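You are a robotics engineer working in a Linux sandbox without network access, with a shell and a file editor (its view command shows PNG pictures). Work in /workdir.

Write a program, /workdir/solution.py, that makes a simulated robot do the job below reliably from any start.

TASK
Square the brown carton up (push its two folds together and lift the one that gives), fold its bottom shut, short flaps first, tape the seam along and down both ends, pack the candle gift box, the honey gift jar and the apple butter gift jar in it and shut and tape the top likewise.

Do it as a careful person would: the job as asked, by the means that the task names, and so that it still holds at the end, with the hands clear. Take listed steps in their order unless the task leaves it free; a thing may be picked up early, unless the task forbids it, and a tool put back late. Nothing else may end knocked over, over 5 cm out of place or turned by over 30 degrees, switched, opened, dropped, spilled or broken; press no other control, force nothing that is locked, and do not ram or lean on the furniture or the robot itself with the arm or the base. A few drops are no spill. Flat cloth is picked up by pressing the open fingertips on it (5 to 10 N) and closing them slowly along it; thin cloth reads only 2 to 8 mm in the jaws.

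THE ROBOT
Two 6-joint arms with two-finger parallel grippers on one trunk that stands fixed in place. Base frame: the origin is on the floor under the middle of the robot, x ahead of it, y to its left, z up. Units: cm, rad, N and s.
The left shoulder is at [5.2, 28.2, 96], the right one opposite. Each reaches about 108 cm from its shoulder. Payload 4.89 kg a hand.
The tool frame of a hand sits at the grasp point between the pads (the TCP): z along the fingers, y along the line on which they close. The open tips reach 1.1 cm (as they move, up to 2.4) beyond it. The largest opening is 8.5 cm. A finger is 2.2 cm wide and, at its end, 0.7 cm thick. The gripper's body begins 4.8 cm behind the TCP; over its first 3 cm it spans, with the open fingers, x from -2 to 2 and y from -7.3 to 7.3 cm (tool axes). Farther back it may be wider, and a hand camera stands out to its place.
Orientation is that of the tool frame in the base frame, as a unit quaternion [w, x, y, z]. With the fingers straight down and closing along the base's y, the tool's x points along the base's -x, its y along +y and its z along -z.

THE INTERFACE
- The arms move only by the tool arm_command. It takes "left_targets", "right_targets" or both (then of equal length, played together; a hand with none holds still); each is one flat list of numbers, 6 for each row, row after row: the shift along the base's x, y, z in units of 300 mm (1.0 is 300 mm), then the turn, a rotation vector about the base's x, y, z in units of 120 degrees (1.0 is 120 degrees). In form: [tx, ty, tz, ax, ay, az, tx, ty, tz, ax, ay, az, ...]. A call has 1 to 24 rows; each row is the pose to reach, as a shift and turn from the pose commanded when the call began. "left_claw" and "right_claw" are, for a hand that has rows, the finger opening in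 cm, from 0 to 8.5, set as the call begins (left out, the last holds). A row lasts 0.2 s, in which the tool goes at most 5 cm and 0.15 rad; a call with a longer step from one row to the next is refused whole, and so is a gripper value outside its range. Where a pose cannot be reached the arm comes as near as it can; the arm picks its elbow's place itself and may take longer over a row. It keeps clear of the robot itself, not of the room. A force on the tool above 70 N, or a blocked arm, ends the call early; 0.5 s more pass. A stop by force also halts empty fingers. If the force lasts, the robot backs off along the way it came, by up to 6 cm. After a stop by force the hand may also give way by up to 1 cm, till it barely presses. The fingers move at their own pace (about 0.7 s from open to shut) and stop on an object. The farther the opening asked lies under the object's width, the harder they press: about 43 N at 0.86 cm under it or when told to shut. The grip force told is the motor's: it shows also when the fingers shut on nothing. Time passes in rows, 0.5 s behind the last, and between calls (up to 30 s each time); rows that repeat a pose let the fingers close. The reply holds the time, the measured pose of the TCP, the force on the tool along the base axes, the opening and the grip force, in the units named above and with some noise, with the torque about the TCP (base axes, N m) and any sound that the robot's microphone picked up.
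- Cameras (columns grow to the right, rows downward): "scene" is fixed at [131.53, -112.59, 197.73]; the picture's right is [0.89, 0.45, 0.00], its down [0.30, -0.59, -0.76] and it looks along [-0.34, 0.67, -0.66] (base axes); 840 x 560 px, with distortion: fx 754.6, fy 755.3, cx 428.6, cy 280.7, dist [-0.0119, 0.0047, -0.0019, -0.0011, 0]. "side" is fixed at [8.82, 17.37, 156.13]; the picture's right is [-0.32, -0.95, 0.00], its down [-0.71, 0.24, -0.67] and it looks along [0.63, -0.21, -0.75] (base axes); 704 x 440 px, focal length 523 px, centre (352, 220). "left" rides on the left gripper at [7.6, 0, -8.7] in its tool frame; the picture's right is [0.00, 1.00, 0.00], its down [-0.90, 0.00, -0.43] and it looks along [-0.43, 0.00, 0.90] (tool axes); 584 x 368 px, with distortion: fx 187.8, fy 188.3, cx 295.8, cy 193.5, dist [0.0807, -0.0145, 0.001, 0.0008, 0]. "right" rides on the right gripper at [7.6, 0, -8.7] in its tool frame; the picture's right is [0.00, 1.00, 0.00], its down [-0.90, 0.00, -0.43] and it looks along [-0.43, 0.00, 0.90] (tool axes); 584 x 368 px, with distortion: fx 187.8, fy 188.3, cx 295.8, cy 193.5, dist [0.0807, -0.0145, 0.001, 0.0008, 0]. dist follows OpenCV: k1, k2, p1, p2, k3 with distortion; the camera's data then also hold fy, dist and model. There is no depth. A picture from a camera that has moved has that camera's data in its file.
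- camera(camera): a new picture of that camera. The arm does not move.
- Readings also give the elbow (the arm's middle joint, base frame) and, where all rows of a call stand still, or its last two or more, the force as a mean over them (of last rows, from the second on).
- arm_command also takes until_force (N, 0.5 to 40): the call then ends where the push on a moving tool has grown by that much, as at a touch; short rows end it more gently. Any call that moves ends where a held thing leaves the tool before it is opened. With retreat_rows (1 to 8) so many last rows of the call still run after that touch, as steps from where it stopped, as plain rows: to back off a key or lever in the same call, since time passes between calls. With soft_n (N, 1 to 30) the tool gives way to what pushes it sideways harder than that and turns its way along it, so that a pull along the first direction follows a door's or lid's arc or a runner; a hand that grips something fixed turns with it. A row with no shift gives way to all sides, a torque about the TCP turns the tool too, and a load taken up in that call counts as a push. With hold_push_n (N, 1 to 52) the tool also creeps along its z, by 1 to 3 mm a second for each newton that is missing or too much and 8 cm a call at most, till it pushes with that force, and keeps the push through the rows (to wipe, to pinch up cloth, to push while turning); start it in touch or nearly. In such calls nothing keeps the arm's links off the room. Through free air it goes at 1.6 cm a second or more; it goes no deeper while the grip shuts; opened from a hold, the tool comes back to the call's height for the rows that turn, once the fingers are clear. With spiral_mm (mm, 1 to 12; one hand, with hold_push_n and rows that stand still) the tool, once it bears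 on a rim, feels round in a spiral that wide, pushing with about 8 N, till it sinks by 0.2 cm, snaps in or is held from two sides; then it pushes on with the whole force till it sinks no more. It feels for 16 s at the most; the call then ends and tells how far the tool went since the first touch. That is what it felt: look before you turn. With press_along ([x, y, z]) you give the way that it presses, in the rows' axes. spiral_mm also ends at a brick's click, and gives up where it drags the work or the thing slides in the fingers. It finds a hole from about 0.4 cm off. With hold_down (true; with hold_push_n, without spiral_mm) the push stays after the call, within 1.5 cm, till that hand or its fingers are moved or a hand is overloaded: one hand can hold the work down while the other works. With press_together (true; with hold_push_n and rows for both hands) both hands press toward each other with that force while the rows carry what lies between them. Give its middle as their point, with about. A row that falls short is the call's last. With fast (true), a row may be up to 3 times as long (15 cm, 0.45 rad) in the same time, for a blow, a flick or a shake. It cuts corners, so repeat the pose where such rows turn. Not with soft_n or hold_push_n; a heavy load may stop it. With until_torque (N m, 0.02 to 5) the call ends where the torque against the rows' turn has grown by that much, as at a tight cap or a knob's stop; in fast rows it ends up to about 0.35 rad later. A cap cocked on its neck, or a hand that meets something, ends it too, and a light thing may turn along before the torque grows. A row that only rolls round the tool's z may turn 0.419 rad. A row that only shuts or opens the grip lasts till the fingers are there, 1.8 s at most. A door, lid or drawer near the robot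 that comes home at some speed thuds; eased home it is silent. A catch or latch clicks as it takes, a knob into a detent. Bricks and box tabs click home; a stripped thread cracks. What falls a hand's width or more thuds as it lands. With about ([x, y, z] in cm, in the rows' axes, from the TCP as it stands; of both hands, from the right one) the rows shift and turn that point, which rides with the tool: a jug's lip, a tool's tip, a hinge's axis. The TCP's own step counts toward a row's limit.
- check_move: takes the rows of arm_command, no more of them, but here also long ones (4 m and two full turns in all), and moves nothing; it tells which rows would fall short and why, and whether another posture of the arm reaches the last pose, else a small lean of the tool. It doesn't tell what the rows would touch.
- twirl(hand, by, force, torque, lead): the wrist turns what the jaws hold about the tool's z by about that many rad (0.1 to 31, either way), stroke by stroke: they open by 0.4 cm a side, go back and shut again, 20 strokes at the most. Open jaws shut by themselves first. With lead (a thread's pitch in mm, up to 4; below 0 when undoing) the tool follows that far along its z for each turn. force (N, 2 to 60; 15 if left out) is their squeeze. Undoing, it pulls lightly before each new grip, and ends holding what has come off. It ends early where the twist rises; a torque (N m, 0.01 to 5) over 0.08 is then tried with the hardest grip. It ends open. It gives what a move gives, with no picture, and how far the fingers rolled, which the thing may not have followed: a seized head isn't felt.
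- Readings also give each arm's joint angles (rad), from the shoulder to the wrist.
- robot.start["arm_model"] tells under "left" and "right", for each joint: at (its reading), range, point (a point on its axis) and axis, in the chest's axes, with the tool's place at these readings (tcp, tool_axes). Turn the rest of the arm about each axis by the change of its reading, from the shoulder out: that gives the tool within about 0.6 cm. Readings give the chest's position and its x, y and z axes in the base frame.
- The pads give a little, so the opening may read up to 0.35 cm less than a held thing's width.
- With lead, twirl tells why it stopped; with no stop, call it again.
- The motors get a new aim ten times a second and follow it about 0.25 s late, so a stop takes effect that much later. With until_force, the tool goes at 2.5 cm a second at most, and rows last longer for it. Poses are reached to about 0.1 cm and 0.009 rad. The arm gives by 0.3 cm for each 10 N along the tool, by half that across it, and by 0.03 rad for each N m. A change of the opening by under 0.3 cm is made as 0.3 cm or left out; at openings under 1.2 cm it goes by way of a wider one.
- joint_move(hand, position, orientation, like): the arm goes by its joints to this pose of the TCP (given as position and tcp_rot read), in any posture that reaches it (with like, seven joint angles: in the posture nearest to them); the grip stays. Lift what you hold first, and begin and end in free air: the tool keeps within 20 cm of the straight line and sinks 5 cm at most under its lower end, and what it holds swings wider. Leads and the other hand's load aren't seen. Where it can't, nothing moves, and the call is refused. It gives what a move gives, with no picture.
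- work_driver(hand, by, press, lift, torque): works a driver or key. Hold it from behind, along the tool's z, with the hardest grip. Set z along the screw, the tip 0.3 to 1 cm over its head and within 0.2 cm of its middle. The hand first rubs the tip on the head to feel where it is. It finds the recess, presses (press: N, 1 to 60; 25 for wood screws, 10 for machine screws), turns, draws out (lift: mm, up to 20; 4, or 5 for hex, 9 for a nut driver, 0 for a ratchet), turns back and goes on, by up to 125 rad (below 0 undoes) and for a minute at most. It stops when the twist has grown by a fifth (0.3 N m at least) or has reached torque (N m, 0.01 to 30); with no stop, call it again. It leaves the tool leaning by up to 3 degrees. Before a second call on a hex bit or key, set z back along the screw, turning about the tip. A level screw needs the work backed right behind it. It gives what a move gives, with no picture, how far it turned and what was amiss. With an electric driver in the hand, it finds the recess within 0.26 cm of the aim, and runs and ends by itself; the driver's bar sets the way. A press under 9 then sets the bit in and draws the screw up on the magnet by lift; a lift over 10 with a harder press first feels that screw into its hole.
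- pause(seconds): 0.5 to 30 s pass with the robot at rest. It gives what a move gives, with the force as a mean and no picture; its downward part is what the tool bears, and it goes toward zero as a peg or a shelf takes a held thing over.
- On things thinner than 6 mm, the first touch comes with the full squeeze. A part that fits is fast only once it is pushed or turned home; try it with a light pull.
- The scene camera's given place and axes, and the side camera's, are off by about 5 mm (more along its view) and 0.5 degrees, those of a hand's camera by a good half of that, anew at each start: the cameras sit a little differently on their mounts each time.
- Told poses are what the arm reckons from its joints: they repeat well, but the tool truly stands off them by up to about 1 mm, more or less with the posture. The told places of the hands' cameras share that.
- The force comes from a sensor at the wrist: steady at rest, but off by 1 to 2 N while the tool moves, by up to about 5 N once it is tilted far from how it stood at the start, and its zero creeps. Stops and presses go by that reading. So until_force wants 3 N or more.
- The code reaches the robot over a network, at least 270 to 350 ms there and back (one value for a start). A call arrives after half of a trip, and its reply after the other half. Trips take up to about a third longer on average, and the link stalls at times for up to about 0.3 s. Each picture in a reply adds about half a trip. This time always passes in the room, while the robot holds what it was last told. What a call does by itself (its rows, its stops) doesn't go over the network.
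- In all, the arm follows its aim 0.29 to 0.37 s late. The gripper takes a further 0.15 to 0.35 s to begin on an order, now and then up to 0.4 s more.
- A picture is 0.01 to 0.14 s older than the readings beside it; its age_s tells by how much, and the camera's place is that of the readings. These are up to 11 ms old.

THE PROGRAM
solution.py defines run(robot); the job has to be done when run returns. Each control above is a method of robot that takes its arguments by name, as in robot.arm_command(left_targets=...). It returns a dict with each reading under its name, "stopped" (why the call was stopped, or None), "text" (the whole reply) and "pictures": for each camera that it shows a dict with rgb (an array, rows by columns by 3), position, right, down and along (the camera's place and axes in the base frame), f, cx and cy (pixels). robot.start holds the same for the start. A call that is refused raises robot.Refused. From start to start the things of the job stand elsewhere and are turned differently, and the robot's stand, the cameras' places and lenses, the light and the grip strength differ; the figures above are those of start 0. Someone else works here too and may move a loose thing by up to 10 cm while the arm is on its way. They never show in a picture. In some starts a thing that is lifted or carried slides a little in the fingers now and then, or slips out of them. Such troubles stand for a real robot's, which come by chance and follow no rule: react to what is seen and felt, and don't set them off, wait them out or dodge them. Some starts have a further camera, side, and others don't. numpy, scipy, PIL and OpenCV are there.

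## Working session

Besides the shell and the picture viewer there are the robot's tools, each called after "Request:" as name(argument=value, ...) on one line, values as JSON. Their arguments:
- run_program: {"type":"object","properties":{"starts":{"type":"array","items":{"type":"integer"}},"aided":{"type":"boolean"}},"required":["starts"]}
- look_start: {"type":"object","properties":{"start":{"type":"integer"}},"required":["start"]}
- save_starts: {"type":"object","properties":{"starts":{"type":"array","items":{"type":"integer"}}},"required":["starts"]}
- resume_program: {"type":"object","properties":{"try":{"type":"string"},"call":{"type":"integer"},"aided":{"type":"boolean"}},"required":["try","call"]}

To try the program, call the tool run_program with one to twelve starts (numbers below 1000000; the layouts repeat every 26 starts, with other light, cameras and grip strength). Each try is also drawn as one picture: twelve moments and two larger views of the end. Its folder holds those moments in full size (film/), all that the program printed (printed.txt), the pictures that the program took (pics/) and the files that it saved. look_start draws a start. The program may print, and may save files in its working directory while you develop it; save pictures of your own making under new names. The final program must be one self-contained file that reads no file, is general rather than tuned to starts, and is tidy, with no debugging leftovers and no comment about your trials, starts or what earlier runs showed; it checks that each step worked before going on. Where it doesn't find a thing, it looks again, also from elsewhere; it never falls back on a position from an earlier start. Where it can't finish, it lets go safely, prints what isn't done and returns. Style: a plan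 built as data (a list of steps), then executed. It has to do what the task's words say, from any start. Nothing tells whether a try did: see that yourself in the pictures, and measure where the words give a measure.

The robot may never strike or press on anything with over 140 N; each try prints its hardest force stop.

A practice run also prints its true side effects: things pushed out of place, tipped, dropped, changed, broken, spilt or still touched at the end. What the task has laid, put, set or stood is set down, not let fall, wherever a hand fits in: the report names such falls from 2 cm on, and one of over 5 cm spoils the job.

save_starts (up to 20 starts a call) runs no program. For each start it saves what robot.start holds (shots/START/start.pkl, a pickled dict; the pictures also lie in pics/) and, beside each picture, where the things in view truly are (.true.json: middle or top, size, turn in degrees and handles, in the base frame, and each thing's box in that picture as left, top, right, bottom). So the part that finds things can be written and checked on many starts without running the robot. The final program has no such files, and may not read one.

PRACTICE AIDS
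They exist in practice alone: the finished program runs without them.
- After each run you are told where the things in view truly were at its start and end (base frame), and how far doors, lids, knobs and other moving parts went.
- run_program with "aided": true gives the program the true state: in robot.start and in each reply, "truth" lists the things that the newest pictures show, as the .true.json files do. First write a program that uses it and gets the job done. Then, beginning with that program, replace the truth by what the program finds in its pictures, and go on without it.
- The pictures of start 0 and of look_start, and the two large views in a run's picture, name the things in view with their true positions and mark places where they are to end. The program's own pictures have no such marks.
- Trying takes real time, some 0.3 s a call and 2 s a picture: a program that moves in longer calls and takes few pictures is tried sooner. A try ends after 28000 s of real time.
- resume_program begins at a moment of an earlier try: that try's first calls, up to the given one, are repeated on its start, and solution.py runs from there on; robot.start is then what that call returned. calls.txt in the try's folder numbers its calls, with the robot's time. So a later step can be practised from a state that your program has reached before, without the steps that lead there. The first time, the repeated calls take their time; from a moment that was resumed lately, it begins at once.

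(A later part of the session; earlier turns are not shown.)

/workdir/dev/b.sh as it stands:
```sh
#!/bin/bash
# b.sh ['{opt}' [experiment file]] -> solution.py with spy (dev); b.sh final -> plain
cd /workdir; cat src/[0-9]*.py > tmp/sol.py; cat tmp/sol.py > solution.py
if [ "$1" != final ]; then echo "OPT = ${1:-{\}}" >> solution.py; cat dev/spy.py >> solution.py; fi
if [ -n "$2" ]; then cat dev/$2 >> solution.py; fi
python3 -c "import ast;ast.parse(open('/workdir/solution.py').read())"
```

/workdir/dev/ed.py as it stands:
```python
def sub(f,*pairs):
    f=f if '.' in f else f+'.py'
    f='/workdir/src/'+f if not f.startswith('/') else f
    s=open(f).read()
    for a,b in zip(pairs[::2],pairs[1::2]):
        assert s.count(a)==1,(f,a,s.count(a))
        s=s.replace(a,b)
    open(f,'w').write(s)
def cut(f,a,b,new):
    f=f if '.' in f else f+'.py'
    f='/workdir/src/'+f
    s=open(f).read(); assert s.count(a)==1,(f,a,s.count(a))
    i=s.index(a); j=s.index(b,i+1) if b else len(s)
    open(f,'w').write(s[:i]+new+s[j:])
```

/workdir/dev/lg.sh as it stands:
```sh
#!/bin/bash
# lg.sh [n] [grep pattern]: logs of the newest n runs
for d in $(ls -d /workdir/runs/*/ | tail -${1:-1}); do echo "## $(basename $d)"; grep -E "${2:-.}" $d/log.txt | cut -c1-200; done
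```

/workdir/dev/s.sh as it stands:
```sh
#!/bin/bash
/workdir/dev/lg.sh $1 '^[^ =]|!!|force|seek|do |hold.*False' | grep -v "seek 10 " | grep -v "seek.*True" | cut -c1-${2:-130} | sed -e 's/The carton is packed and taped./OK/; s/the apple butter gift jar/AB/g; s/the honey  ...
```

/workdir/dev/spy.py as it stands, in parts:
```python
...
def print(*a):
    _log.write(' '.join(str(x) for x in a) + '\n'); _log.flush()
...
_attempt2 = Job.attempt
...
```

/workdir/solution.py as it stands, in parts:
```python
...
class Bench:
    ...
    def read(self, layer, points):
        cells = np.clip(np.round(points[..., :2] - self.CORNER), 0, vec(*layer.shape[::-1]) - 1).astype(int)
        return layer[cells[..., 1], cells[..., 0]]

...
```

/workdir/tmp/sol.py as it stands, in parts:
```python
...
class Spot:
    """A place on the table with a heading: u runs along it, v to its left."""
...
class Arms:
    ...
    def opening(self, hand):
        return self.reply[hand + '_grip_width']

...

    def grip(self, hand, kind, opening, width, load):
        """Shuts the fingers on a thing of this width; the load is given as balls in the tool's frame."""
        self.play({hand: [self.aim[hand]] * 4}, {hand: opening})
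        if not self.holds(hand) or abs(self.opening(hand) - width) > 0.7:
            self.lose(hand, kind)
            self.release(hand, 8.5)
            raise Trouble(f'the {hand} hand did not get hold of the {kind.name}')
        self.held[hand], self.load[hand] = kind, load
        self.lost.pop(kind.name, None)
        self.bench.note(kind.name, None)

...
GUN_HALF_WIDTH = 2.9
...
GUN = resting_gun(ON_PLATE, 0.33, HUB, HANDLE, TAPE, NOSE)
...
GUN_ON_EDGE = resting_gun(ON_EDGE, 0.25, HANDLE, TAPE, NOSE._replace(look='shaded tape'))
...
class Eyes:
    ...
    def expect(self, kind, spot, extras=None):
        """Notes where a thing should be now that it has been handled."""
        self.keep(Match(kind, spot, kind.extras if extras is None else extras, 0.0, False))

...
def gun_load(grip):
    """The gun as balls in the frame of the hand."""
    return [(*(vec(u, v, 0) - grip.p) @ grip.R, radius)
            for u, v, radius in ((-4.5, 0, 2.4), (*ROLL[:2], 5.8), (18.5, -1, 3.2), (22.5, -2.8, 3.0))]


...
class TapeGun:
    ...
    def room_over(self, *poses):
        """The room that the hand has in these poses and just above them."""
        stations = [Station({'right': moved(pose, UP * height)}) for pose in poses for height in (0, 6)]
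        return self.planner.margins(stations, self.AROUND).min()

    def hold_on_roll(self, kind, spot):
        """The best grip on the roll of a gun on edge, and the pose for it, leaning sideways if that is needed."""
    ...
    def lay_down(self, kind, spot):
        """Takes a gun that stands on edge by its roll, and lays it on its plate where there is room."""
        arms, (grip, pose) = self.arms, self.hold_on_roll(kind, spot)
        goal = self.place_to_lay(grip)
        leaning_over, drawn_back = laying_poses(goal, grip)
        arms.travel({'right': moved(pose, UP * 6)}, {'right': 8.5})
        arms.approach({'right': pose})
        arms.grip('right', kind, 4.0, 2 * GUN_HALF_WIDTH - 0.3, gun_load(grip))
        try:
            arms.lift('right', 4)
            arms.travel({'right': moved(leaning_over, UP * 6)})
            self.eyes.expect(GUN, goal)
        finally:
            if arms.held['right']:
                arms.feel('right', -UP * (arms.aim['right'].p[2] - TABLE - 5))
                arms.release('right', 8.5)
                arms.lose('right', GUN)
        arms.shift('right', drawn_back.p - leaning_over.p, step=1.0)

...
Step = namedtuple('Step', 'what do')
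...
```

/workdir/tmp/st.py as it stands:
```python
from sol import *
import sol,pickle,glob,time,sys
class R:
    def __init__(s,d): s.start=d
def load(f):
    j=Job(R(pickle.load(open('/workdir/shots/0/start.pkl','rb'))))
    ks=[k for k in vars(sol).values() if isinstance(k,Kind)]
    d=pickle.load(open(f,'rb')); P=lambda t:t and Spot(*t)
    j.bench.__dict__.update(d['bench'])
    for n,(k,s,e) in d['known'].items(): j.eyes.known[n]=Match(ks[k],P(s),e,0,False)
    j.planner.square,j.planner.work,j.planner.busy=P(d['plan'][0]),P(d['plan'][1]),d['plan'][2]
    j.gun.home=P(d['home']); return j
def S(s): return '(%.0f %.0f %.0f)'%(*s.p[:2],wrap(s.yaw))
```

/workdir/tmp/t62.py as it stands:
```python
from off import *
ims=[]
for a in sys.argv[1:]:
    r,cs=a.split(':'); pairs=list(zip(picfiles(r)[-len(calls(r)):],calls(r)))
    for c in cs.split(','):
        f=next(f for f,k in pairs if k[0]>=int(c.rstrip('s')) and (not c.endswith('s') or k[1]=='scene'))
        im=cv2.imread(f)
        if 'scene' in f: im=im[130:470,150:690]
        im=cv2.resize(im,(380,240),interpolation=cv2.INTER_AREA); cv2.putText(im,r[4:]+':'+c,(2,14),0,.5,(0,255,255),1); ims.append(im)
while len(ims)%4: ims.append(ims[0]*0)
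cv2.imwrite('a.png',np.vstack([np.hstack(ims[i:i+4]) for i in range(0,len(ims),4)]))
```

Request:
run_program(starts=[1,7,14,22], aided=true)

```text
start 1: the program ran to its end; ended at 2313 s after 857 calls; force stops 0; side effects: none; picture: runs/113_start1/film.png
truly, at the start (base frame, cm): brown carton middle [83.2, -16.5, 74.2], turned -55.0 degrees; candle gift box middle [78.0, 6.9, 75.6], turned 0.0 degrees; brown carton inside top [79.1, -19.4, 81.8], turned -55.0 degrees; honey gift jar middle [52.8, -12.4, 77.0], turned 55.0 degrees; apple butter gift jar middle [55.9, 9.8, 77.0], turned -60.0 degrees; brown carton back bottom flap middle [84.2, -34.2, 75.1], turned to 0.0 degrees (shut 90.0, open 0.0); brown carton right bottom flap middle [86.5, -36.8, 74.4], turned to -0.0 degrees (shut 90.0, open 0.0); brown carton front bottom flap middle [75.5, -21.9, 74.2], turned to 0.0 degrees (shut 90.0, open 0.0); brown carton left bottom flap middle [73.8, -18.8, 74.8], turned to 0.0 degrees (shut 90.0, open 0.0); brown carton back wall middle [91.8, -28.8, 75.1], turned to 178.0 degrees (shut 90.0, open 0.0); brown carton right wall middle [93.9, -31.6, 74.4], turned to 2.0 degrees (shut 90.0, open 0.0); brown carton left wall middle [81.2, -13.6, 74.8], turned to 2.0 degrees (shut 90.0, open 0.0)
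truly, at the end (base frame, cm): brown carton middle [71.8, -2.5, 79.7], turned -47.0 degrees; brown carton back top flap middle [63.5, -10.5, 85.3], turned to 90.3 degrees (shut 90.0, open 0.0); brown carton right top flap middle [71.3, -13.2, 84.8], turned to 92.2 degrees (shut 90.0, open 0.0); brown carton back wall middle [60.7, -13.1, 79.7], turned to 90.7 degrees (shut 90.0, open 0.0); brown carton right wall middle [73.9, -15.9, 79.7], turned to 89.3 degrees (shut 90.0, open 0.0)
truly, parts that move: brown carton back bottom flap turns from 90 (shut) to 0 (open) degrees: 0 at the start, 0 to 90.4 on the way, 90 at the end; brown carton right bottom flap turns from 90 (shut) to 0 (open) degrees: -0 at the start, -0 to 146.4 on the way, 89.7 at the end; brown carton front bottom flap turns from 90 (shut) to 0 (open) degrees: 0 at the start, 0 to 90.5 on the way, 90 at the end; brown carton left bottom flap turns from 90 (shut) to 0 (open) degrees: 0 at the start, 0 to 153.1 on the way, 90.2 at the end; brown carton back wall turns from 90 (shut) to 0 (open) degrees: 178 at the start, 46.1 to 178 on the way, 90.7 at the end; brown carton right wall turns from 90 (shut) to 0 (open) degrees: 2 at the start, 2 to 133.9 on the way, 89.3 at the end; brown carton left wall turns from 90 (shut) to 0 (open) degrees: 2 at the start, 2 to 133.9 on the way, 89.3 at the end; brown carton right top flap turns from 90 (shut) to 0 (open) degrees: -0 at the start, -0 to 151.8 on the way, 92.2 at the end

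start 7: the program ran to its end; ended at 1888 s after 770 calls; force stops 0; side effects: gift gun on the floor; picture: runs/113_start7/film.png
truly, at the start (base frame, cm): brown carton middle [81.8, -18.4, 74.2], turned -38.0 degrees; candle gift box middle [78.0, 9.3, 75.6], turned 51.0 degrees; brown carton inside top [78.8, -22.4, 81.8], turned -38.0 degrees; honey gift jar middle [54.8, 8.7, 77.0], turned 113.0 degrees; apple butter gift jar middle [65.8, 1.8, 77.0], turned -21.0 degrees; brown carton left bottom flap middle [73.5, -23.4, 74.8], turned to 0.0 degrees (shut 90.0, open 0.0); brown carton front bottom flap middle [76.1, -25.9, 74.2], turned to 0.0 degrees (shut 90.0, open 0.0); brown carton left wall middle [79.0, -16.3, 74.8], turned to 2.0 degrees (shut 90.0, open 0.0); brown carton back bottom flap middle [87.9, -35.0, 75.1], turned to 0.0 degrees (shut 90.0, open 0.0); brown carton back wall middle [93.7, -27.6, 75.1], turned to 178.0 degrees (shut 90.0, open 0.0)
truly, at the end (base frame, cm): brown carton middle [73.7, -0.4, 79.7], turned -49.0 degrees; brown carton right top flap middle [72.8, -11.1, 84.9], turned to 90.0 degrees (shut 90.0, open 0.0); brown carton front top flap middle [70.8, -2.9, 85.3], turned to 90.3 degrees (shut 90.0, open 0.0); brown carton right wall middle [75.3, -14.0, 79.7], turned to 89.1 degrees (shut 90.0, open 0.0); brown carton back top flap middle [65.1, -8.1, 85.3], turned to 90.3 degrees (shut 90.0, open 0.0); brown carton left top flap middle [63.2, 0.1, 84.8], turned to 91.8 degrees (shut 90.0, open 0.0); brown carton back wall middle [62.2, -10.6, 79.7], turned to 90.9 degrees (shut 90.0, open 0.0); brown carton left wall middle [60.6, 2.9, 79.7], turned to 89.1 degrees (shut 90.0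, open 0.0); leaflet middle [124.1, 7.0, 87.3], turned -48.0 degrees
truly, parts that move: brown carton left bottom flap turns from 90 (shut) to 0 (open) degrees: 0 at the start, 0 to 149.7 on the way, 89.7 at the end; brown carton front bottom flap turns from 90 (shut) to 0 (open) degrees: 0 at the start, 0 to 90.4 on the way, 90 at the end; brown carton left wall turns from 90 (shut) to 0 (open) degrees: 2 at the start, 2 to 134.3 on the way, 89.1 at the end; brown carton back bottom flap turns from 90 (shut) to 0 (open) degrees: 0 at the start, 0 to 90.4 on the way, 90 at the end; brown carton back wall turns from 90 (shut) to 0 (open) degrees: 178 at the start, 45.7 to 178 on the way, 90.9 at the end; brown carton back top flap turns from 90 (shut) to 0 (open) degrees: 0 at the start, -79.4 to 90.3 on the way, 90.3 at the end; brown carton front top flap turns from 90 (shut) to 0 (open) degrees: 0 at the start, -79.7 to 90.3 on the way, 90.3 at the end; brown carton left top flap turns from 90 (shut) to 0 (open) degrees: 0 at the start, 0 to 151.2 on the way, 91.8 at the end

start 14: the program ran to its end; ended at 2060 s after 743 calls; force stops 0; side effects: none; picture: runs/113_start14/film.png
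truly, at the start (base frame, cm): brown carton middle [75.4, -15.4, 74.2], turned 32.0 degrees; candle gift box middle [68.3, 13.6, 75.6], turned 100.0 degrees; brown carton inside top [78.1, -19.6, 81.8], turned 32.0 degrees; honey gift jar middle [37.7, 12.0, 77.0], turned 108.0 degrees; apple butter gift jar middle [59.9, -4.2, 77.0], turned -141.0 degrees; brown carton left top flap middle [67.6, -9.7, 74.8], turned to 0.0 degrees (shut 90.0, open 0.0); brown carton front top flap middle [70.4, -7.5, 74.2], turned to 0.0 degrees (shut 90.0, open 0.0); brown carton left wall middle [72.4, -17.3, 74.8], turned to 2.0 degrees (shut 90.0, open 0.0); brown carton back top flap middle [83.0, 0.5, 75.1], turned to 0.0 degrees (shut 90.0, open 0.0); brown carton left bottom flap middle [77.3, -24.9, 74.8], turned to 0.0 degrees (shut 90.0, open 0.0); brown carton right top flap middle [86.2, 2.1, 74.4], turned to -0.0 degrees (shut 90.0, open 0.0)
truly, at the end (base frame, cm): brown carton middle [70.8, -1.0, 79.7], turned -45.0 degrees; red tape gun middle [98.5, -35.3, 78.9], turned 150.0 degrees; brown carton right wall middle [73.2, -14.4, 79.7], turned to 89.1 degrees (shut 90.0, open 0.0); brown carton right top flap middle [70.5, -11.7, 84.9], turned to 90.1 degrees (shut 90.0, open 0.0)
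truly, parts that move: brown carton left top flap turns from 90 (shut) to 0 (open) degrees: 0 at the start, 0 to 149.3 on the way, 90.5 at the end; brown carton front top flap turns from 90 (shut) to 0 (open) degrees: 0 at the start, -79.4 to 90.4 on the way, 90.3 at the end; brown carton left wall turns from 90 (shut) to 0 (open) degrees: 2 at the start, 2 to 134.1 on the way, 89.1 at the end; brown carton back top flap turns from 90 (shut) to 0 (open) degrees: 0 at the start, -78.2 to 90.4 on the way, 90.3 at the end; brown carton left bottom flap turns from 90 (shut) to 0 (open) degrees: 0 at the start, 0 to 143.2 on the way, 89.7 at the end; brown carton right top flap turns from 90 (shut) to 0 (open) degrees: -0 at the start, -0.1 to 147.7 on the way, 90.1 at the end; brown carton front bottom flap turns from 90 (shut) to 0 (open) degrees: 0 at the start, 0 to 90.4 on the way, 90 at the end; brown carton back bottom flap turns from 90 (shut) to 0 (open) degrees: 0 at the start, 0 to 90.4 on the way, 90 at the end

start 22: the program ran to its end; ended at 2117 s after 801 calls; force stops 0; side effects: none; picture: runs/113_start22/film.png
truly, at the start (base frame, cm): brown carton middle [80.0, -13.8, 74.2], turned -50.0 degrees; candle gift box middle [68.2, 12.0, 75.6], turned -73.0 degrees; brown carton inside top [76.1, -17.0, 81.8], turned -50.0 degrees; honey gift jar middle [60.7, 3.6, 77.0], turned 127.0 degrees; apple butter gift jar middle [50.9, 4.9, 77.0], turned -138.0 degrees; brown carton left bottom flap middle [70.8, -16.9, 74.8], turned to 0.0 degrees (shut 90.0, open 0.0); brown carton front bottom flap middle [72.7, -19.8, 74.2], turned to 0.0 degrees (shut 90.0, open 0.0); brown carton back bottom flap middle [82.3, -31.4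, 75.1], turned to 0.0 degrees (shut 90.0, open 0.0); brown carton left wall middle [77.7, -11.1, 74.8], turned to 2.0 degrees (shut 90.0, open 0.0); brown carton right bottom flap middle [84.9, -33.8, 74.4], turned to -0.0 degrees (shut 90.0, open 0.0); brown carton back wall middle [89.5, -25.4, 75.1], turned to 178.0 degrees (shut 90.0, open 0.0); brown carton left top flap middle [84.6, -5.4, 74.8], turned to 0.0 degrees (shut 90.0, open 0.0)
truly, at the end (base frame, cm): brown carton middle [68.5, -1.5, 79.7], turned -44.0 degrees; brown carton back top flap middle [60.7, -10.0, 85.3], turned to 90.3 degrees (shut 90.0, open 0.0); brown carton right top flap middle [68.6, -12.3, 84.9], turned to 90.9 degrees (shut 90.0, open 0.0); brown carton back wall middle [58.0, -12.8, 79.7], turned to 90.9 degrees (shut 90.0, open 0.0); brown carton right wall middle [71.3, -14.9, 79.7], turned to 89.1 degrees (shut 90.0, open 0.0)
truly, parts that move: brown carton left bottom flap turns from 90 (shut) to 0 (open) degrees: 0 at the start, 0 to 148.6 on the way, 89.7 at the end; brown carton front bottom flap turns from 90 (shut) to 0 (open) degrees: 0 at the start, 0 to 90.4 on the way, 90 at the end; brown carton back bottom flap turns from 90 (shut) to 0 (open) degrees: 0 at the start, 0 to 90.4 on the way, 90 at the end; brown carton left wall turns from 90 (shut) to 0 (open) degrees: 2 at the start, 2 to 133.6 on the way, 89.1 at the end; brown carton right bottom flap turns from 90 (shut) to 0 (open) degrees: -0 at the start, -0.1 to 150.1 on the way, 89.7 at the end; brown carton back wall turns from 90 (shut) to 0 (open) degrees: 178 at the start, 46.4 to 178 on the way, 90.9 at the end; brown carton left top flap turns from 90 (shut) to 0 (open) degrees: 0 at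 the start, 0 to 147.5 on the way, 90.1 at the end; brown carton right wall turns from 90 (shut) to 0 (open) degrees: 2 at the start, 2 to 133.6 on the way, 89.1 at the end
```

```bash
cd /workdir; dev/lg.sh 4 'DROP|fell|   do |^recover|^tidy|Not done|packed|Error|cannot' | uniq | cut -c1-110
```

```text
## 113_start1
   do 136 drag
-- DROP 482 down 0.80
   fell True [31. -9.  3.] yaw 171 tilt 175 carton (array([-0., -0.]), -1)
   do 500 drag
   do 520 drag
   do 538 flip
-- DROP 597 travel 0.41
   fell True [38. 10.  9.] yaw 113 tilt 83 carton (array([-0., -0.]), -1)
-- DROP 633 travel 0.66
   fell True [26. 10.  9.] yaw 140 tilt 90 carton (array([-0., -0.]), 0)
   do 651 lay_down
   do goal [ 96.1 -40.5] -60.0 ease 6.5
-- DROP 710 travel 0.44
   fell True [37. 10.  9.] yaw 112 tilt 84 carton (array([-0., -0.]), 0)
-- DROP 745 travel 0.31
   fell True [40. 11.  9.] yaw 114 tilt 73 carton (array([-0., -0.]), 0)
-- DROP 782 down 0.29
   fell True [34. 11.  3.] yaw 168 tilt 0 carton (array([-0., -0.]), 0)
   do 799 drag
   do 816 drag
The carton is packed and taped.
## 113_start14
   do 129 drag
-- DROP 489 travel 0.55
   fell True [29. 11.  9.] yaw 141 tilt 83 carton (array([ 0., -0.]), 1)
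-- DROP 525 travel 0.87
   fell True [33. -2.  5.] yaw 145 tilt 90 carton (array([-1., -1.]), 5)
   do 543 lay_down
   do goal [ 96.1 -40.5] -60.0 ease 7.1
-- DROP 604 down 0.47
   fell True [37.  2.  5.] yaw -179 tilt 90 carton (array([-0., -0.]), 0)
   do 621 lay_down
   do goal [ 96.1 -40.5] -60.0 ease 7.1
-- DROP 682 down 0.69
   fell True [45. -2.  5.] yaw -176 tilt 90 carton (array([ 0., -0.]), 0)
   do 702 lay_down
   do goal [ 96.1 -40.5] -60.0 ease 7.1
tidy: the right hand did not get hold of the tape gun
   do 712 lay_down
   do goal [ 96.1 -40.5] -60.0 ease 7.1
tidy: the right hand did not get hold of the tape gun
   do 722 lay_down
   do goal [ 96.1 -40.5] -60.0 ease 7.1
tidy: the right hand did not get hold of the tape gun
   do 732 lay_down
   do goal [ 96.1 -40.5] -60.0 ease 7.1
tidy: the right hand did not get hold of the tape gun
   do 742 lay_down
tidy: the tape gun is out of reach
Not done: tape the top; leave the tape gun in order; take the hands away
## 113_start22
-- DROP 469 travel 0.68
   fell True [27.  6.  9.] yaw 156 tilt 90 carton (array([-0., -0.]), 0)
-- DROP 505 travel 0.55
   fell True [31.  8.  9.] yaw 144 tilt 83 carton (array([-0., -0.]), 0)
-- DROP 542 down 0.11
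   fell False [22.  0. 31.] yaw 170 tilt 90 carton (array([-2., -0.]), -1)
   do 566 drag
   do 586 drag
   do 604 drag
-- DROP 646 travel 0.30
   fell True [39.  8.  9.] yaw 140 tilt 78 carton (array([-0., -0.]), 0)
-- DROP 681 travel 0.89
   fell True [34. -1.  5.] yaw 156 tilt 90 carton (array([-1., -0.]), 3)
   do 699 lay_down
   do goal [ 96.1 -40.5] -60.0 ease 7.1
-- DROP 756 travel 0.59
   fell True [25. 11.  9.] yaw 154 tilt 90 carton (array([-0., -0.]), -1)
The carton is packed and taped.
## 113_start7
   do 138 drag
   do 564 drag
-- DROP 590 down 0.80
   fell False [28.  1. 26.] yaw 91 tilt 97 carton (array([-0.,  0.]), 0)
recover: the tape gun is not to be found
Not done: tape the top; leave the tape gun in order; take the hands away
```

```bash
cd /workdir; sed -n '/DROP 682/,$p' runs/113_start14/log.txt | cut -c1-120 | head -40; grep -E '^(70[2-9]|71[2-7]) ' runs/113_start14/forces.txt | sed 's/ l \[.* r \[/ r [/' | cut -c1-130; cd tmp; python3 t62.py 113_start14:690,699,701,709,711,721,731,741
```

```text
-- DROP 682 down 0.69
   !! 683 attempt3._drop ['heard: thud']
   fell True [45. -2.  5.] yaw -176 tilt 90 carton (array([ 0., -0.]), 0)
== recover call 686 t 1918
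   see 688 upright 65.5 -6.1 -46 [90, 82, 73, 88] s405.41 err 0.2 -0.3 0 [90, 90, 90, 90]
   see 694 gun-edge 101.9 -45.5 138  s174.99 err -0.9 0.0 -0 tilt 90
   seek 694 tape gun True
   see 697 upright 65.6 -6.3 -46 [90, 82, 90, 90] s813.86 err -0.0 -0.3 0 [90, 90, 90, 90]
== tidy call 697 t 1940
   see 701 gun-edge 102.0 -45.8 138  s225.28 err -0.5 -0.1 -0 tilt 90
   do 702 lay_down
   do goal [ 96.1 -40.5] -60.0 ease 7.1
tidy: the right hand did not get hold of the tape gun
   see 711 gun-edge 103.2 -44.3 141  s223.77 err -0.5 -0.1 -0 tilt 90
   do 712 lay_down
   do goal [ 96.1 -40.5] -60.0 ease 7.1
tidy: the right hand did not get hold of the tape gun
   see 721 gun-edge 104.4 -42.7 142  s221.63 err -0.5 -0.1 -0 tilt 90
   do 722 lay_down
   do goal [ 96.1 -40.5] -60.0 ease 7.1
tidy: the right hand did not get hold of the tape gun
   see 731 gun-edge 105.1 -41.5 145  s214.30 err -0.6 -0.1 -0 tilt 90
   do 732 lay_down
   do goal [ 96.1 -40.5] -60.0 ease 7.1
tidy: the right hand did not get hold of the tape gun
   see 741 gun-edge 106.1 -39.7 151  s214.58 err -0.6 -0.0 -1 tilt 90
   do 742 lay_down
tidy: the tape gun is out of reach
Not done: tape the top; leave the tape gun in order; take the hands away
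702 1957 improve.travel r [43.5 -3.  24.7] F[ 0  1 -1] w8.5 g0 
703 1962 lay_down.travel r [41.  -3.2 14.4] F[1 1 0] w8.5 g0 
704 1965 lay_down.approach r [41.  -3.2  8.5] F[1 1 0] w8.5 g0 
705 1967 lay_down.grip r [41.1 -3.3  9. ] F[ 3 -1 10] w6.6 g34 
706 1970 grip.release r [41.1 -3.2  9. ] F[ 1  2 -1] w8.5 g0 
707 1973 let_go.back_off r [41.  -3.1 20.5] F[ 1  1 -1] w8.5 g0 
708 1976 look_from.travel r [37.  -8.2 32.3] F[1 1 0] w8.5 g0 
712 1982 improve.travel r [43.8 -3.1 24.7] F[0 1 0] w8.5 g0 
713 1986 lay_down.travel r [40.7 -1.9 14.5] F[ 1  1 -1] w8.5 g0 
714 1990 lay_down.approach r [40.8 -1.9  8.5] F[1 1 0] w8.5 g0 
715 1992 lay_down.grip r [40.9 -2.   9. ] F[ 1 -1  8] w6.6 g34 
716 1995 grip.release r [41.  -2.1  9. ] F[ 1  2 -1] w8.5 g0 
717 1998 let_go.back_off r [39.5 -3.5 20.5] F[ 1  1 -1] w8.5 g0 
```

View /workdir/tmp/a.png

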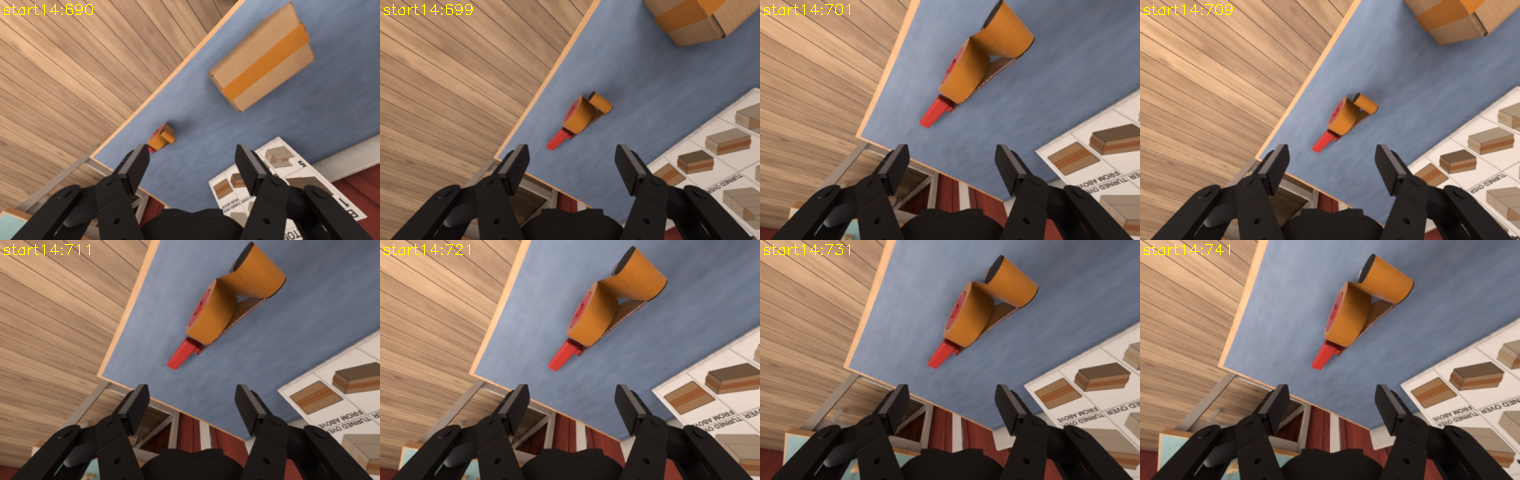

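```bash
cd /workdir; cat dev/../src/[0-9]*.py > tmp/sol.py; cd tmp; cat > t65.py <<'E'
from st import *
j=load('/workdir/runs/113_start14/state_697.pkl')
for s in (Spot(102,-45.8,138),Spot(103.2,-44.3,141),Spot(104.4,-42.7,142),Spot(105.1,-41.5,145)):
    g,p=j.gun.hold_on_roll(GUN_ON_EDGE,s); print(round(math.degrees(math.asin(p.R[:,2]@s.v))), round(math.degrees(math.asin(p.R[:,2]@s.u))), j.gun.room_over(p))
E
python3 t65.py; grep -h 'lay_down.grip\|carry.grip' ../runs/*/forces.txt | sed 's/ l \[.* r \[/ r [/' | awk '{print $(NF-1)}' | sort | uniq -c
```

```text
-17 18 2.7697251252707247
-17 18 1.460487251179785
-23 18 1.8386200960114394
-23 18 0.8541648842634544
      7 w5.4
      1 w5.5
      1 w5.6
      2 w5.7
     52 w5.8
      1 w5.9
      2 w6.0
      1 w6.1
      2 w6.6
      1 w6.9
      1 w7.1
```

```bash
cd /workdir; cat > tmp/e.py <<'E'
import sys; sys.path.insert(0,'/workdir/dev')
from ed import *
sub('2_arms', "    def grip(self, hand, kind, opening, width, load):", "    def grip(self, hand, kind, opening, width, load, slack=0.7):",
 "abs(self.opening(hand) - width) > 0.7:", "abs(self.opening(hand) - width) > slack:")
sub('8b_gun', "arms.grip('right', kind, 4.0, 2 * GUN_HALF_WIDTH - 0.3, gun_load(grip))", "arms.grip('right', kind, 4.0, 2 * GUN_HALF_WIDTH + 0.4, gun_load(grip), slack=1.4)")
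E
python3 tmp/e.py; cat > dev/x_tip2.py <<'E'

def experiment(job):
    job.eyes.expect(GUN_ON_EDGE, Spot(105.1, -41.5, 145)); job.arms.lost[GUN.name] = 'right', Spot(102, -45).p
    print('ok', _attempt2(job, Step('tidy', job.gun.tidy)), CLOCK[1])
E
dev/b.sh '{"resume": ("113_start14", 731), "state": 697}' x_tip2.py
```

```text
(no output)
```

Request:
resume_program(try="113_start14", call=731, aided=true)

```text
start 14: the program ran to its end; ended at 2160 s after 44 calls; force stops 0; side effects: none; picture: runs/114_start14/film.png
truly, at the start (base frame, cm): brown carton middle [75.4, -15.4, 74.2], turned 32.0 degrees; candle gift box middle [68.3, 13.6, 75.6], turned 100.0 degrees; brown carton inside top [78.1, -19.6, 81.8], turned 32.0 degrees; honey gift jar middle [37.7, 12.0, 77.0], turned 108.0 degrees; apple butter gift jar middle [59.9, -4.2, 77.0], turned -141.0 degrees; brown carton left top flap middle [67.6, -9.7, 74.8], turned to 0.0 degrees (shut 90.0, open 0.0); brown carton front top flap middle [70.4, -7.5, 74.2], turned to 0.0 degrees (shut 90.0, open 0.0); brown carton left wall middle [72.4, -17.3, 74.8], turned to 2.0 degrees (shut 90.0, open 0.0); brown carton back top flap middle [83.0, 0.5, 75.1], turned to 0.0 degrees (shut 90.0, open 0.0); brown carton left bottom flap middle [77.3, -24.9, 74.8], turned to 0.0 degrees (shut 90.0, open 0.0); brown carton right top flap middle [86.2, 2.1, 74.4], turned to -0.0 degrees (shut 90.0, open 0.0)
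truly, at the end (base frame, cm): brown carton middle [70.8, -1.0, 79.7], turned -45.0 degrees; candle gift box middle [69.8, -10.5, 76.3], turned -135.0 degrees; brown carton inside top [65.3, -6.4, 74.8], turned -45.0 degrees; honey gift jar middle [68.0, -3.4, 77.4], turned 157.0 degrees; apple butter gift jar middle [62.8, -8.2, 77.4], turned 102.0 degrees; red tape gun middle [106.6, -30.0, 76.9], turned 40.0 degrees; brown carton right wall middle [73.2, -14.4, 79.7], turned to 89.1 degrees (shut 90.0, open 0.0); brown carton right top flap middle [70.5, -11.7, 84.9], turned to 90.1 degrees (shut 90.0, open 0.0)
truly, parts that move: brown carton left top flap turns from 90 (shut) to 0 (open) degrees: 0 at the start, 0 to 149.3 on the way, 90.5 at the end; brown carton front top flap turns from 90 (shut) to 0 (open) degrees: 0 at the start, -79.4 to 90.4 on the way, 90.3 at the end; brown carton left wall turns from 90 (shut) to 0 (open) degrees: 2 at the start, 2 to 134.1 on the way, 89.1 at the end; brown carton back top flap turns from 90 (shut) to 0 (open) degrees: 0 at the start, -78.2 to 90.4 on the way, 90.3 at the end; brown carton left bottom flap turns from 90 (shut) to 0 (open) degrees: 0 at the start, 0 to 143.2 on the way, 89.7 at the end; brown carton right top flap turns from 90 (shut) to 0 (open) degrees: -0 at the start, -0.1 to 147.7 on the way, 90.1 at the end; brown carton front bottom flap turns from 90 (shut) to 0 (open) degrees: 0 at the start, 0 to 90.4 on the way, 90 at the end; brown carton back bottom flap turns from 90 (shut) to 0 (open) degrees: 0 at the start, 0 to 90.4 on the way, 90 at the end
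```

```bash
cd /workdir; dev/lg.sh 1 | cut -c1-130; grep lay_down runs/114*/forces.txt | sed 's/ l \[.* r \[/ r [/' | cut -c1-130
```

```text
## 114_start14
== tidy call 731 t 2028
   see 735 gun-edge 105.1 -41.4 146  s215.18 err -0.6 -0.1 -0 tilt 90
   do 736 lay_down
   see 750 gun 97.7 -39.1 -65  s300.97 err -0.2 0.2 1 tilt 0
   see 754 gun 97.7 -39.1 -65  s302.29 err -0.2 0.2 1 tilt 0
   see 757 gun 98.2 -39.3 -64  s109.87 err -0.6 -0.2 0 tilt 0
   hold 771 [-0.4  0.1  0.8] pitch 5.4 True
ok True 775
Not done: find the things; choose where to work; clear the way; bring the tape gun within reach; square the carton; turn it bottom
737 2042 lay_down.travel r [40.2  0.5 14.5] F[2 2 0] w8.5 g0 
738 2046 lay_down.approach r [40.2  0.6  8.5] F[1 2 0] w8.5 g0 
739 2048 lay_down.grip r [40.2  0.4  9.1] F[ 2 -1 10] w7.0 g34 
740 2050 lay_down.lift r [40.2  0.6 12.4] F[ 1  2 -4] w5.5 g33 
741 2056 lay_down.travel r [48.   0.8 11.8] F[ 1  3 -6] w5.4 g33 
742 2062 lay_down.travel r [54.4 -0.6 12.5] F[ 0  3 -6] w5.4 g34 
743 2067 lay_down.travel r [57.9 -2.5 13.7] F[ 0  3 -6] w5.4 g33 
744 2072 lay_down.feel r [57.9 -2.5  8.1] F[ 0  3 -4] w5.4 g34 stopped in row 22 (right hand): the force on the tool change
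745 2074 lay_down.release r [57.9 -2.5  8.1] F[ 0  2 -3] w8.5 g0 
746 2077 improve.lay_down r [56.7 -9.3 13.9] F[ 1  3 -2] w8.5 g0 
```

```bash
cd /workdir; dev/b.sh final; cat > tmp/tidy.py <<'E'
import ast,re,collections
s=open('/workdir/solution.py').read(); t=ast.parse(s)
words=collections.Counter(re.findall(r'[A-Za-z_]\w*',re.sub(r'""".*?"""','',re.sub(r'#.*','',s),flags=re.S)))
names=set()
for n in ast.walk(t):
    if isinstance(n,(ast.FunctionDef,ast.ClassDef)): names.add(n.name)
    elif isinstance(n,ast.Name) and isinstance(n.ctx,ast.Store): names.add(n.id)
    elif isinstance(n,ast.Attribute) and isinstance(n.ctx,ast.Store): names.add(n.attr)
    elif isinstance(n,ast.alias): names.add((n.asname or n.name).split('.')[0])
print('once:',[n for n in names if words[n]<2])
for f in ast.walk(t):
    if isinstance(f,ast.FunctionDef):
        st={n.id for n in ast.walk(f) if isinstance(n,ast.Name) and isinstance(n.ctx,ast.Store)}|{a.arg for a in f.args.args}
        ld={n.id for n in ast.walk(f) if isinstance(n,ast.Name) and isinstance(n.ctx,ast.Load)}
        u=st-ld-{'_','self'}
        if u: print('unused in',f.name,u)
import builtins
defined=names|set(dir(builtins))|{a.arg for f in ast.walk(t) if isinstance(f,(ast.FunctionDef,ast.Lambda)) for a in f.args.args+f.args.kwonlyargs+[x for x in (f.args.vararg,f.args.kwarg) if x]}|{h.name for h in ast.walk(t) if isinstance(h,ast.ExceptHandler)}
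print('undefined:',{n.id for n in ast.walk(t) if isinstance(n,ast.Name)}-defined)
print('long:',[i+1 for i,l in enumerate(s.split('\n')) if len(l)>120], 'lines',s.count('\n'))
print(re.findall(r'.*(?:open\(|truth|start \d|debug|TODO|pickle).*',s))
E
python3 tmp/tidy.py; head -40 solution.py; grep -n 'print(' solution.py; grep -n -i '\btip\b\|tipping' solution.py | head
```

```text
once: []
undefined: set()
long: [] lines 2336
[]
"""Makes up a flat carton, tapes its bottom, packs three gifts in it and tapes its top.

Lengths are in cm and forces in N. Angles are in degrees, but for joint angles and the size of rows (rad).
"""
import copy
import itertools
import math
import re
from collections import namedtuple
from functools import partial

import cv2
import numpy as np
from scipy.optimize import minimize
from scipy.spatial.transform import Rotation

HANDS = ('left', 'right')
UP = np.array([0.0, 0.0, 1.0])
TABLE = 74.0

# The carton: half its inside length and width, the height of its walls, the length of its flaps, its board.
HALF_LENGTH, HALF_WIDTH, WALL, FLAP, BOARD = 11.0, 7.5, 11.1, 7.5, 0.35
HALF_TUBE = WALL / 2 + FLAP
HALF_FLAT = HALF_LENGTH + HALF_WIDTH + 0.1
END = HALF_LENGTH + BOARD
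SIDE = HALF_WIDTH + BOARD


class Trouble(Exception):
    """Something did not work; the step may be tried again."""


class Jammed(Trouble):
    """Flaps have caught on something."""


class Cramped(Trouble):
    """A hand has no room where it is needed."""


801:    def footprint(self, points):
817:        self.top = self.footprint(self.CELLS[np.isin(labels, large)])
827:        return np.where(self.footprint(points), np.maximum(2 + 2 * depth, 2), -40)
833:            hidden &= depth_inside(~self.footprint(points)) > 4
855:                heights[self.footprint(points)] = points[:, 2].max() - TABLE
967:                free &= depth_inside(~self.bench.footprint(points)) > 1.5
1723:        floor = self.eyes.bench.footprint(spot.world(block((-9.5, 9.5), (-6, 6), (0,))))
2316:                print(f'letting go: {trouble}')
2324:                print(f'{step.what}: {trouble}')
2334:            print('Not done: ' + '; '.join(left.what for left in plan[index:]))
2336:    print('The carton is packed and taped.')
```

```bash
cd /workdir; cp solution.py tmp/solution_115.py; cp -r src src_115; md5sum solution.py
```

```text
44a45668ddf1f923d5a104bb983f8419  solution.py
```

Request:
run_program(starts=[222,223,224,225,226,227,228,229,230,231,232,233])

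```text
start 222: the program ran to its end; ended at 1262 s after 465 calls; force stops 0; side effects: none; picture: runs/115_start222/film.png
truly, at the start (base frame, cm): brown carton middle [75.4, -15.4, 74.2], turned 32.0 degrees; candle gift box middle [68.3, 13.6, 75.6], turned 100.0 degrees; brown carton inside top [78.1, -19.6, 81.8], turned 32.0 degrees; honey gift jar middle [37.7, 12.0, 77.0], turned 108.0 degrees; apple butter gift jar middle [59.9, -4.2, 77.0], turned -141.0 degrees; brown carton left bottom flap middle [77.3, -24.9, 74.8], turned to 0.0 degrees (shut 90.0, open 0.0); brown carton left wall middle [72.4, -17.3, 74.8], turned to 2.0 degrees (shut 90.0, open 0.0); brown carton front bottom flap middle [80.4, -23.4, 74.2], turned to 0.0 degrees (shut 90.0, open 0.0); brown carton back top flap middle [83.0, 0.5, 75.1], turned to 0.0 degrees (shut 90.0, open 0.0); brown carton right top flap middle [86.2, 2.1, 74.4], turned to -0.0 degrees (shut 90.0, open 0.0); brown carton left top flap middle [67.6, -9.7, 74.8], turned to 0.0 degrees (shut 90.0, open 0.0); brown carton front top flap middle [70.4, -7.5, 74.2], turned to 0.0 degrees (shut 90.0, open 0.0); brown carton back bottom flap middle [93.1, -15.3, 75.1], turned to 0.0 degrees (shut 90.0, open 0.0); brown carton back wall middle [88.1, -7.4, 75.1], turned to 178.0 degrees (shut 90.0, open 0.0)
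truly, at the end (base frame, cm): brown carton middle [71.6, -2.3, 79.7], turned -48.0 degrees; candle gift box middle [69.8, -11.7, 76.3], turned -137.0 degrees; honey gift jar middle [68.2, -4.7, 77.4], turned 171.0 degrees; apple butter gift jar middle [63.2, -9.3, 77.4], turned 101.0 degrees; brown carton back top flap middle [63.1, -10.2, 85.3], turned to 90.3 degrees (shut 90.0, open 0.0); brown carton right top flap middle [70.9, -13.0, 84.9], turned to 90.4 degrees (shut 90.0, open 0.0); brown carton back wall middle [60.3, -12.7, 79.7], turned to 90.6 degrees (shut 90.0, open 0.0); brown carton right wall middle [73.4, -15.9, 79.7], turned to 89.4 degrees (shut 90.0, open 0.0)
truly, parts that move: brown carton left bottom flap turns from 90 (shut) to 0 (open) degrees: 0 at the start, 0 to 155.1 on the way, 91.4 at the end; brown carton left wall turns from 90 (shut) to 0 (open) degrees: 2 at the start, 2 to 133.3 on the way, 89.4 at the end; brown carton front bottom flap turns from 90 (shut) to 0 (open) degrees: 0 at the start, 0 to 90.6 on the way, 90 at the end; brown carton back top flap turns from 90 (shut) to 0 (open) degrees: 0 at the start, -78.6 to 90.4 on the way, 90.3 at the end; brown carton right top flap turns from 90 (shut) to 0 (open) degrees: -0 at the start, -0.1 to 147.9 on the way, 90.4 at the end; brown carton left top flap turns from 90 (shut) to 0 (open) degrees: 0 at the start, 0 to 149.4 on the way, 90.7 at the end; brown carton front top flap turns from 90 (shut) to 0 (open) degrees: 0 at the start, -80.3 to 90.4 on the way, 90.3 at the end; brown carton back bottom flap turns from 90 (shut) to 0 (open) degrees: 0 at the start, 0 to 90.5 on the way, 90 at the end
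The carton is packed and taped.

start 223: the program ran to its end; ended at 1427 s after 627 calls; force stops 0; side effects: gift gun on the floor; picture: runs/115_start223/film.png
truly, at the start (base frame, cm): brown carton middle [76.9, 4.9, 74.2], turned -40.0 degrees; candle gift box middle [61.6, 18.7, 75.6], turned 27.0 degrees; brown carton inside top [73.7, 1.1, 81.8], turned -40.0 degrees; honey gift jar middle [51.9, 1.9, 77.0], turned -176.0 degrees; apple butter gift jar middle [51.0, 13.4, 77.0], turned -29.0 degrees; brown carton left bottom flap middle [68.4, 0.3, 74.8], turned to 0.0 degrees (shut 90.0, open 0.0); brown carton front bottom flap middle [70.9, -2.3, 74.2], turned to 0.0 degrees (shut 90.0, open 0.0); brown carton back bottom flap middle [82.3, -12.0, 75.1], turned to 0.0 degrees (shut 90.0, open 0.0); brown carton right bottom flap middle [85.3, -13.9, 74.4], turned to -0.0 degrees (shut 90.0, open 0.0); brown carton left wall middle [74.2, 7.1, 74.8], turned to 2.0 degrees (shut 90.0, open 0.0); brown carton left top flap middle [80.0, 14.0, 74.8], turned to 0.0 degrees (shut 90.0, open 0.0); brown carton back wall middle [88.4, -4.8, 75.1], turned to 178.0 degrees (shut 90.0, open 0.0); brown carton front top flap middle [82.9, 12.1, 74.2], turned to 0.0 degrees (shut 90.0, open 0.0); brown carton right wall middle [91.1, -7.0, 74.4], turned to 2.0 degrees (shut 90.0, open 0.0)
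truly, at the end (base frame, cm): brown carton middle [71.4, -1.5, 79.7], turned -49.0 degrees; candle gift box middle [69.7, -11.2, 76.3], turned 42.0 degrees; honey gift jar middle [67.7, -4.1, 77.4], turned -135.0 degrees; brown carton front top flap middle [69.1, -3.5, 87.6], turned to 53.3 degrees (shut 90.0, open 0.0); brown carton right top flap middle [70.6, -12.3, 84.9], turned to 90.1 degrees (shut 90.0, open 0.0); brown carton right wall middle [73.1, -15.1, 79.7], turned to 88.7 degrees (shut 90.0, open 0.0); brown carton back top flap middle [62.4, -9.9, 87.6], turned to 53.3 degrees (shut 90.0, open 0.0); brown carton left top flap middle [60.9, -1.1, 84.8], turned to 91.6 degrees (shut 90.0, open 0.0); brown carton back wall middle [60.1, -11.9, 79.7], turned to 91.3 degrees (shut 90.0, open 0.0); leaflet middle [115.5, 9.8, 87.3], turned -35.0 degrees; brown carton left wall middle [58.3, 1.7, 79.7], turned to 88.7 degrees (shut 90.0, open 0.0); brown carton left bottom flap middle [60.9, -1.1, 74.6], turned to 89.9 degrees (shut 90.0, open 0.0)
truly, parts that move: brown carton left bottom flap turns from 90 (shut) to 0 (open) degrees: 0 at the start, 0 to 152.6 on the way, 89.9 at the end; brown carton front bottom flap turns from 90 (shut) to 0 (open) degrees: 0 at the start, 0 to 90.4 on the way, 90 at the end; brown carton back bottom flap turns from 90 (shut) to 0 (open) degrees: 0 at the start, 0 to 90.4 on the way, 90 at the end; brown carton right bottom flap turns from 90 (shut) to 0 (open) degrees: -0 at the start, -0.1 to 148.5 on the way, 89.7 at the end; brown carton left wall turns from 90 (shut) to 0 (open) degrees: 2 at the start, 2 to 133.9 on the way, 88.7 at the end; brown carton left top flap turns from 90 (shut) to 0 (open) degrees: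 0 at the start, 0 to 150.8 on the way, 91.6 at the end; brown carton back wall turns from 90 (shut) to 0 (open) degrees: 178 at the start, 46.1 to 178 on the way, 91.3 at the end; brown carton front top flap turns from 90 (shut) to 0 (open) degrees: 0 at the start, -80.7 to 90.3 on the way, 53.3 at the end
tape the bottom: the tape gun has slipped from the right hand
pack the apple butter gift jar: the apple butter gift jar has slipped from the left hand
tape the top: the tape gun is not to be found
tape the top: the tape gun is not to be found
tape the top: the tape gun is not to be found
tape the top: the tape gun is not to be found
tape the top: the tape gun is not to be found
Not done: tape the top; leave the tape gun in order; take the hands away

start 224: the program ran to its end; ended at 1271 s after 470 calls; force stops 0; side effects: none; picture: runs/115_start224/film.png
truly, at the start (base frame, cm): brown carton middle [73.4, -11.1, 74.2], turned 16.0 degrees; candle gift box middle [65.1, 15.1, 75.6], turned 74.0 degrees; brown carton inside top [74.8, -15.8, 81.8], turned 16.0 degrees; honey gift jar middle [51.4, -3.1, 77.0], turned -9.0 degrees; apple butter gift jar middle [44.4, 3.8, 77.0], turned 86.0 degrees; brown carton left bottom flap middle [72.6, -20.7, 74.8], turned to 0.0 degrees (shut 90.0, open 0.0); brown carton front bottom flap middle [76.0, -20.1, 74.2], turned to 0.0 degrees (shut 90.0, open 0.0); brown carton left top flap middle [67.5, -3.4, 74.8], turned to 0.0 degrees (shut 90.0, open 0.0); brown carton front top flap middle [70.7, -2.1, 74.2], turned to 0.0 degrees (shut 90.0, open 0.0); brown carton left wall middle [70.0, -12.1, 74.8], turned to 2.0 degrees (shut 90.0, open 0.0); brown carton back top flap middle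 [85.1, 2.2, 75.1], turned to 0.0 degrees (shut 90.0, open 0.0); brown carton back bottom flap middle [90.4, -15.8, 75.1], turned to 0.0 degrees (shut 90.0, open 0.0); red tape gun middle [99.6, -27.9, 76.9], turned 60.0 degrees; brown carton right bottom flap middle [93.7, -14.4, 74.4], turned to -0.0 degrees (shut 90.0, open 0.0)
truly, at the end (base frame, cm): brown carton middle [71.5, -2.4, 79.7], turned -48.0 degrees; candle gift box middle [70.2, -11.6, 76.3], turned 43.0 degrees; brown carton inside top [65.9, -7.6, 74.8], turned -48.0 degrees; honey gift jar middle [68.0, -4.8, 77.4], turned 52.0 degrees; apple butter gift jar middle [63.4, -9.0, 77.4], turned -11.0 degrees; brown carton back top flap middle [63.1, -10.2, 85.3], turned to 90.3 degrees (shut 90.0, open 0.0); brown carton right top flap middle [70.8, -13.1, 84.9], turned to 90.3 degrees (shut 90.0, open 0.0); brown carton back wall middle [60.2, -12.8, 79.7], turned to 90.3 degrees (shut 90.0, open 0.0); brown carton right wall middle [73.4, -15.9, 79.7], turned to 89.7 degrees (shut 90.0, open 0.0)
truly, parts that move: brown carton left bottom flap turns from 90 (shut) to 0 (open) degrees: 0 at the start, 0 to 143.1 on the way, 89.7 at the end; brown carton front bottom flap turns from 90 (shut) to 0 (open) degrees: 0 at the start, 0 to 90.4 on the way, 90 at the end; brown carton left top flap turns from 90 (shut) to 0 (open) degrees: 0 at the start, 0 to 148.1 on the way, 90 at the end; brown carton front top flap turns from 90 (shut) to 0 (open) degrees: 0 at the start, -79.5 to 90.3 on the way, 90.3 at the end; brown carton left wall turns from 90 (shut) to 0 (open) degrees: 2 at the start, 2 to 134.4 on the way, 89.7 at the end; brown carton back top flap turns from 90 (shut) to 0 (open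) degrees: 0 at the start, -77.5 to 90.3 on the way, 90.3 at the end; brown carton back bottom flap turns from 90 (shut) to 0 (open) degrees: 0 at the start, 0 to 90.4 on the way, 90 at the end; brown carton right bottom flap turns from 90 (shut) to 0 (open) degrees: -0 at the start, -0.1 to 155.9 on the way, 89.7 at the end
The carton is packed and taped.

start 225: the program ran to its end; ended at 1171 s after 443 calls; force stops 0; side effects: none; picture: runs/115_start225/film.png
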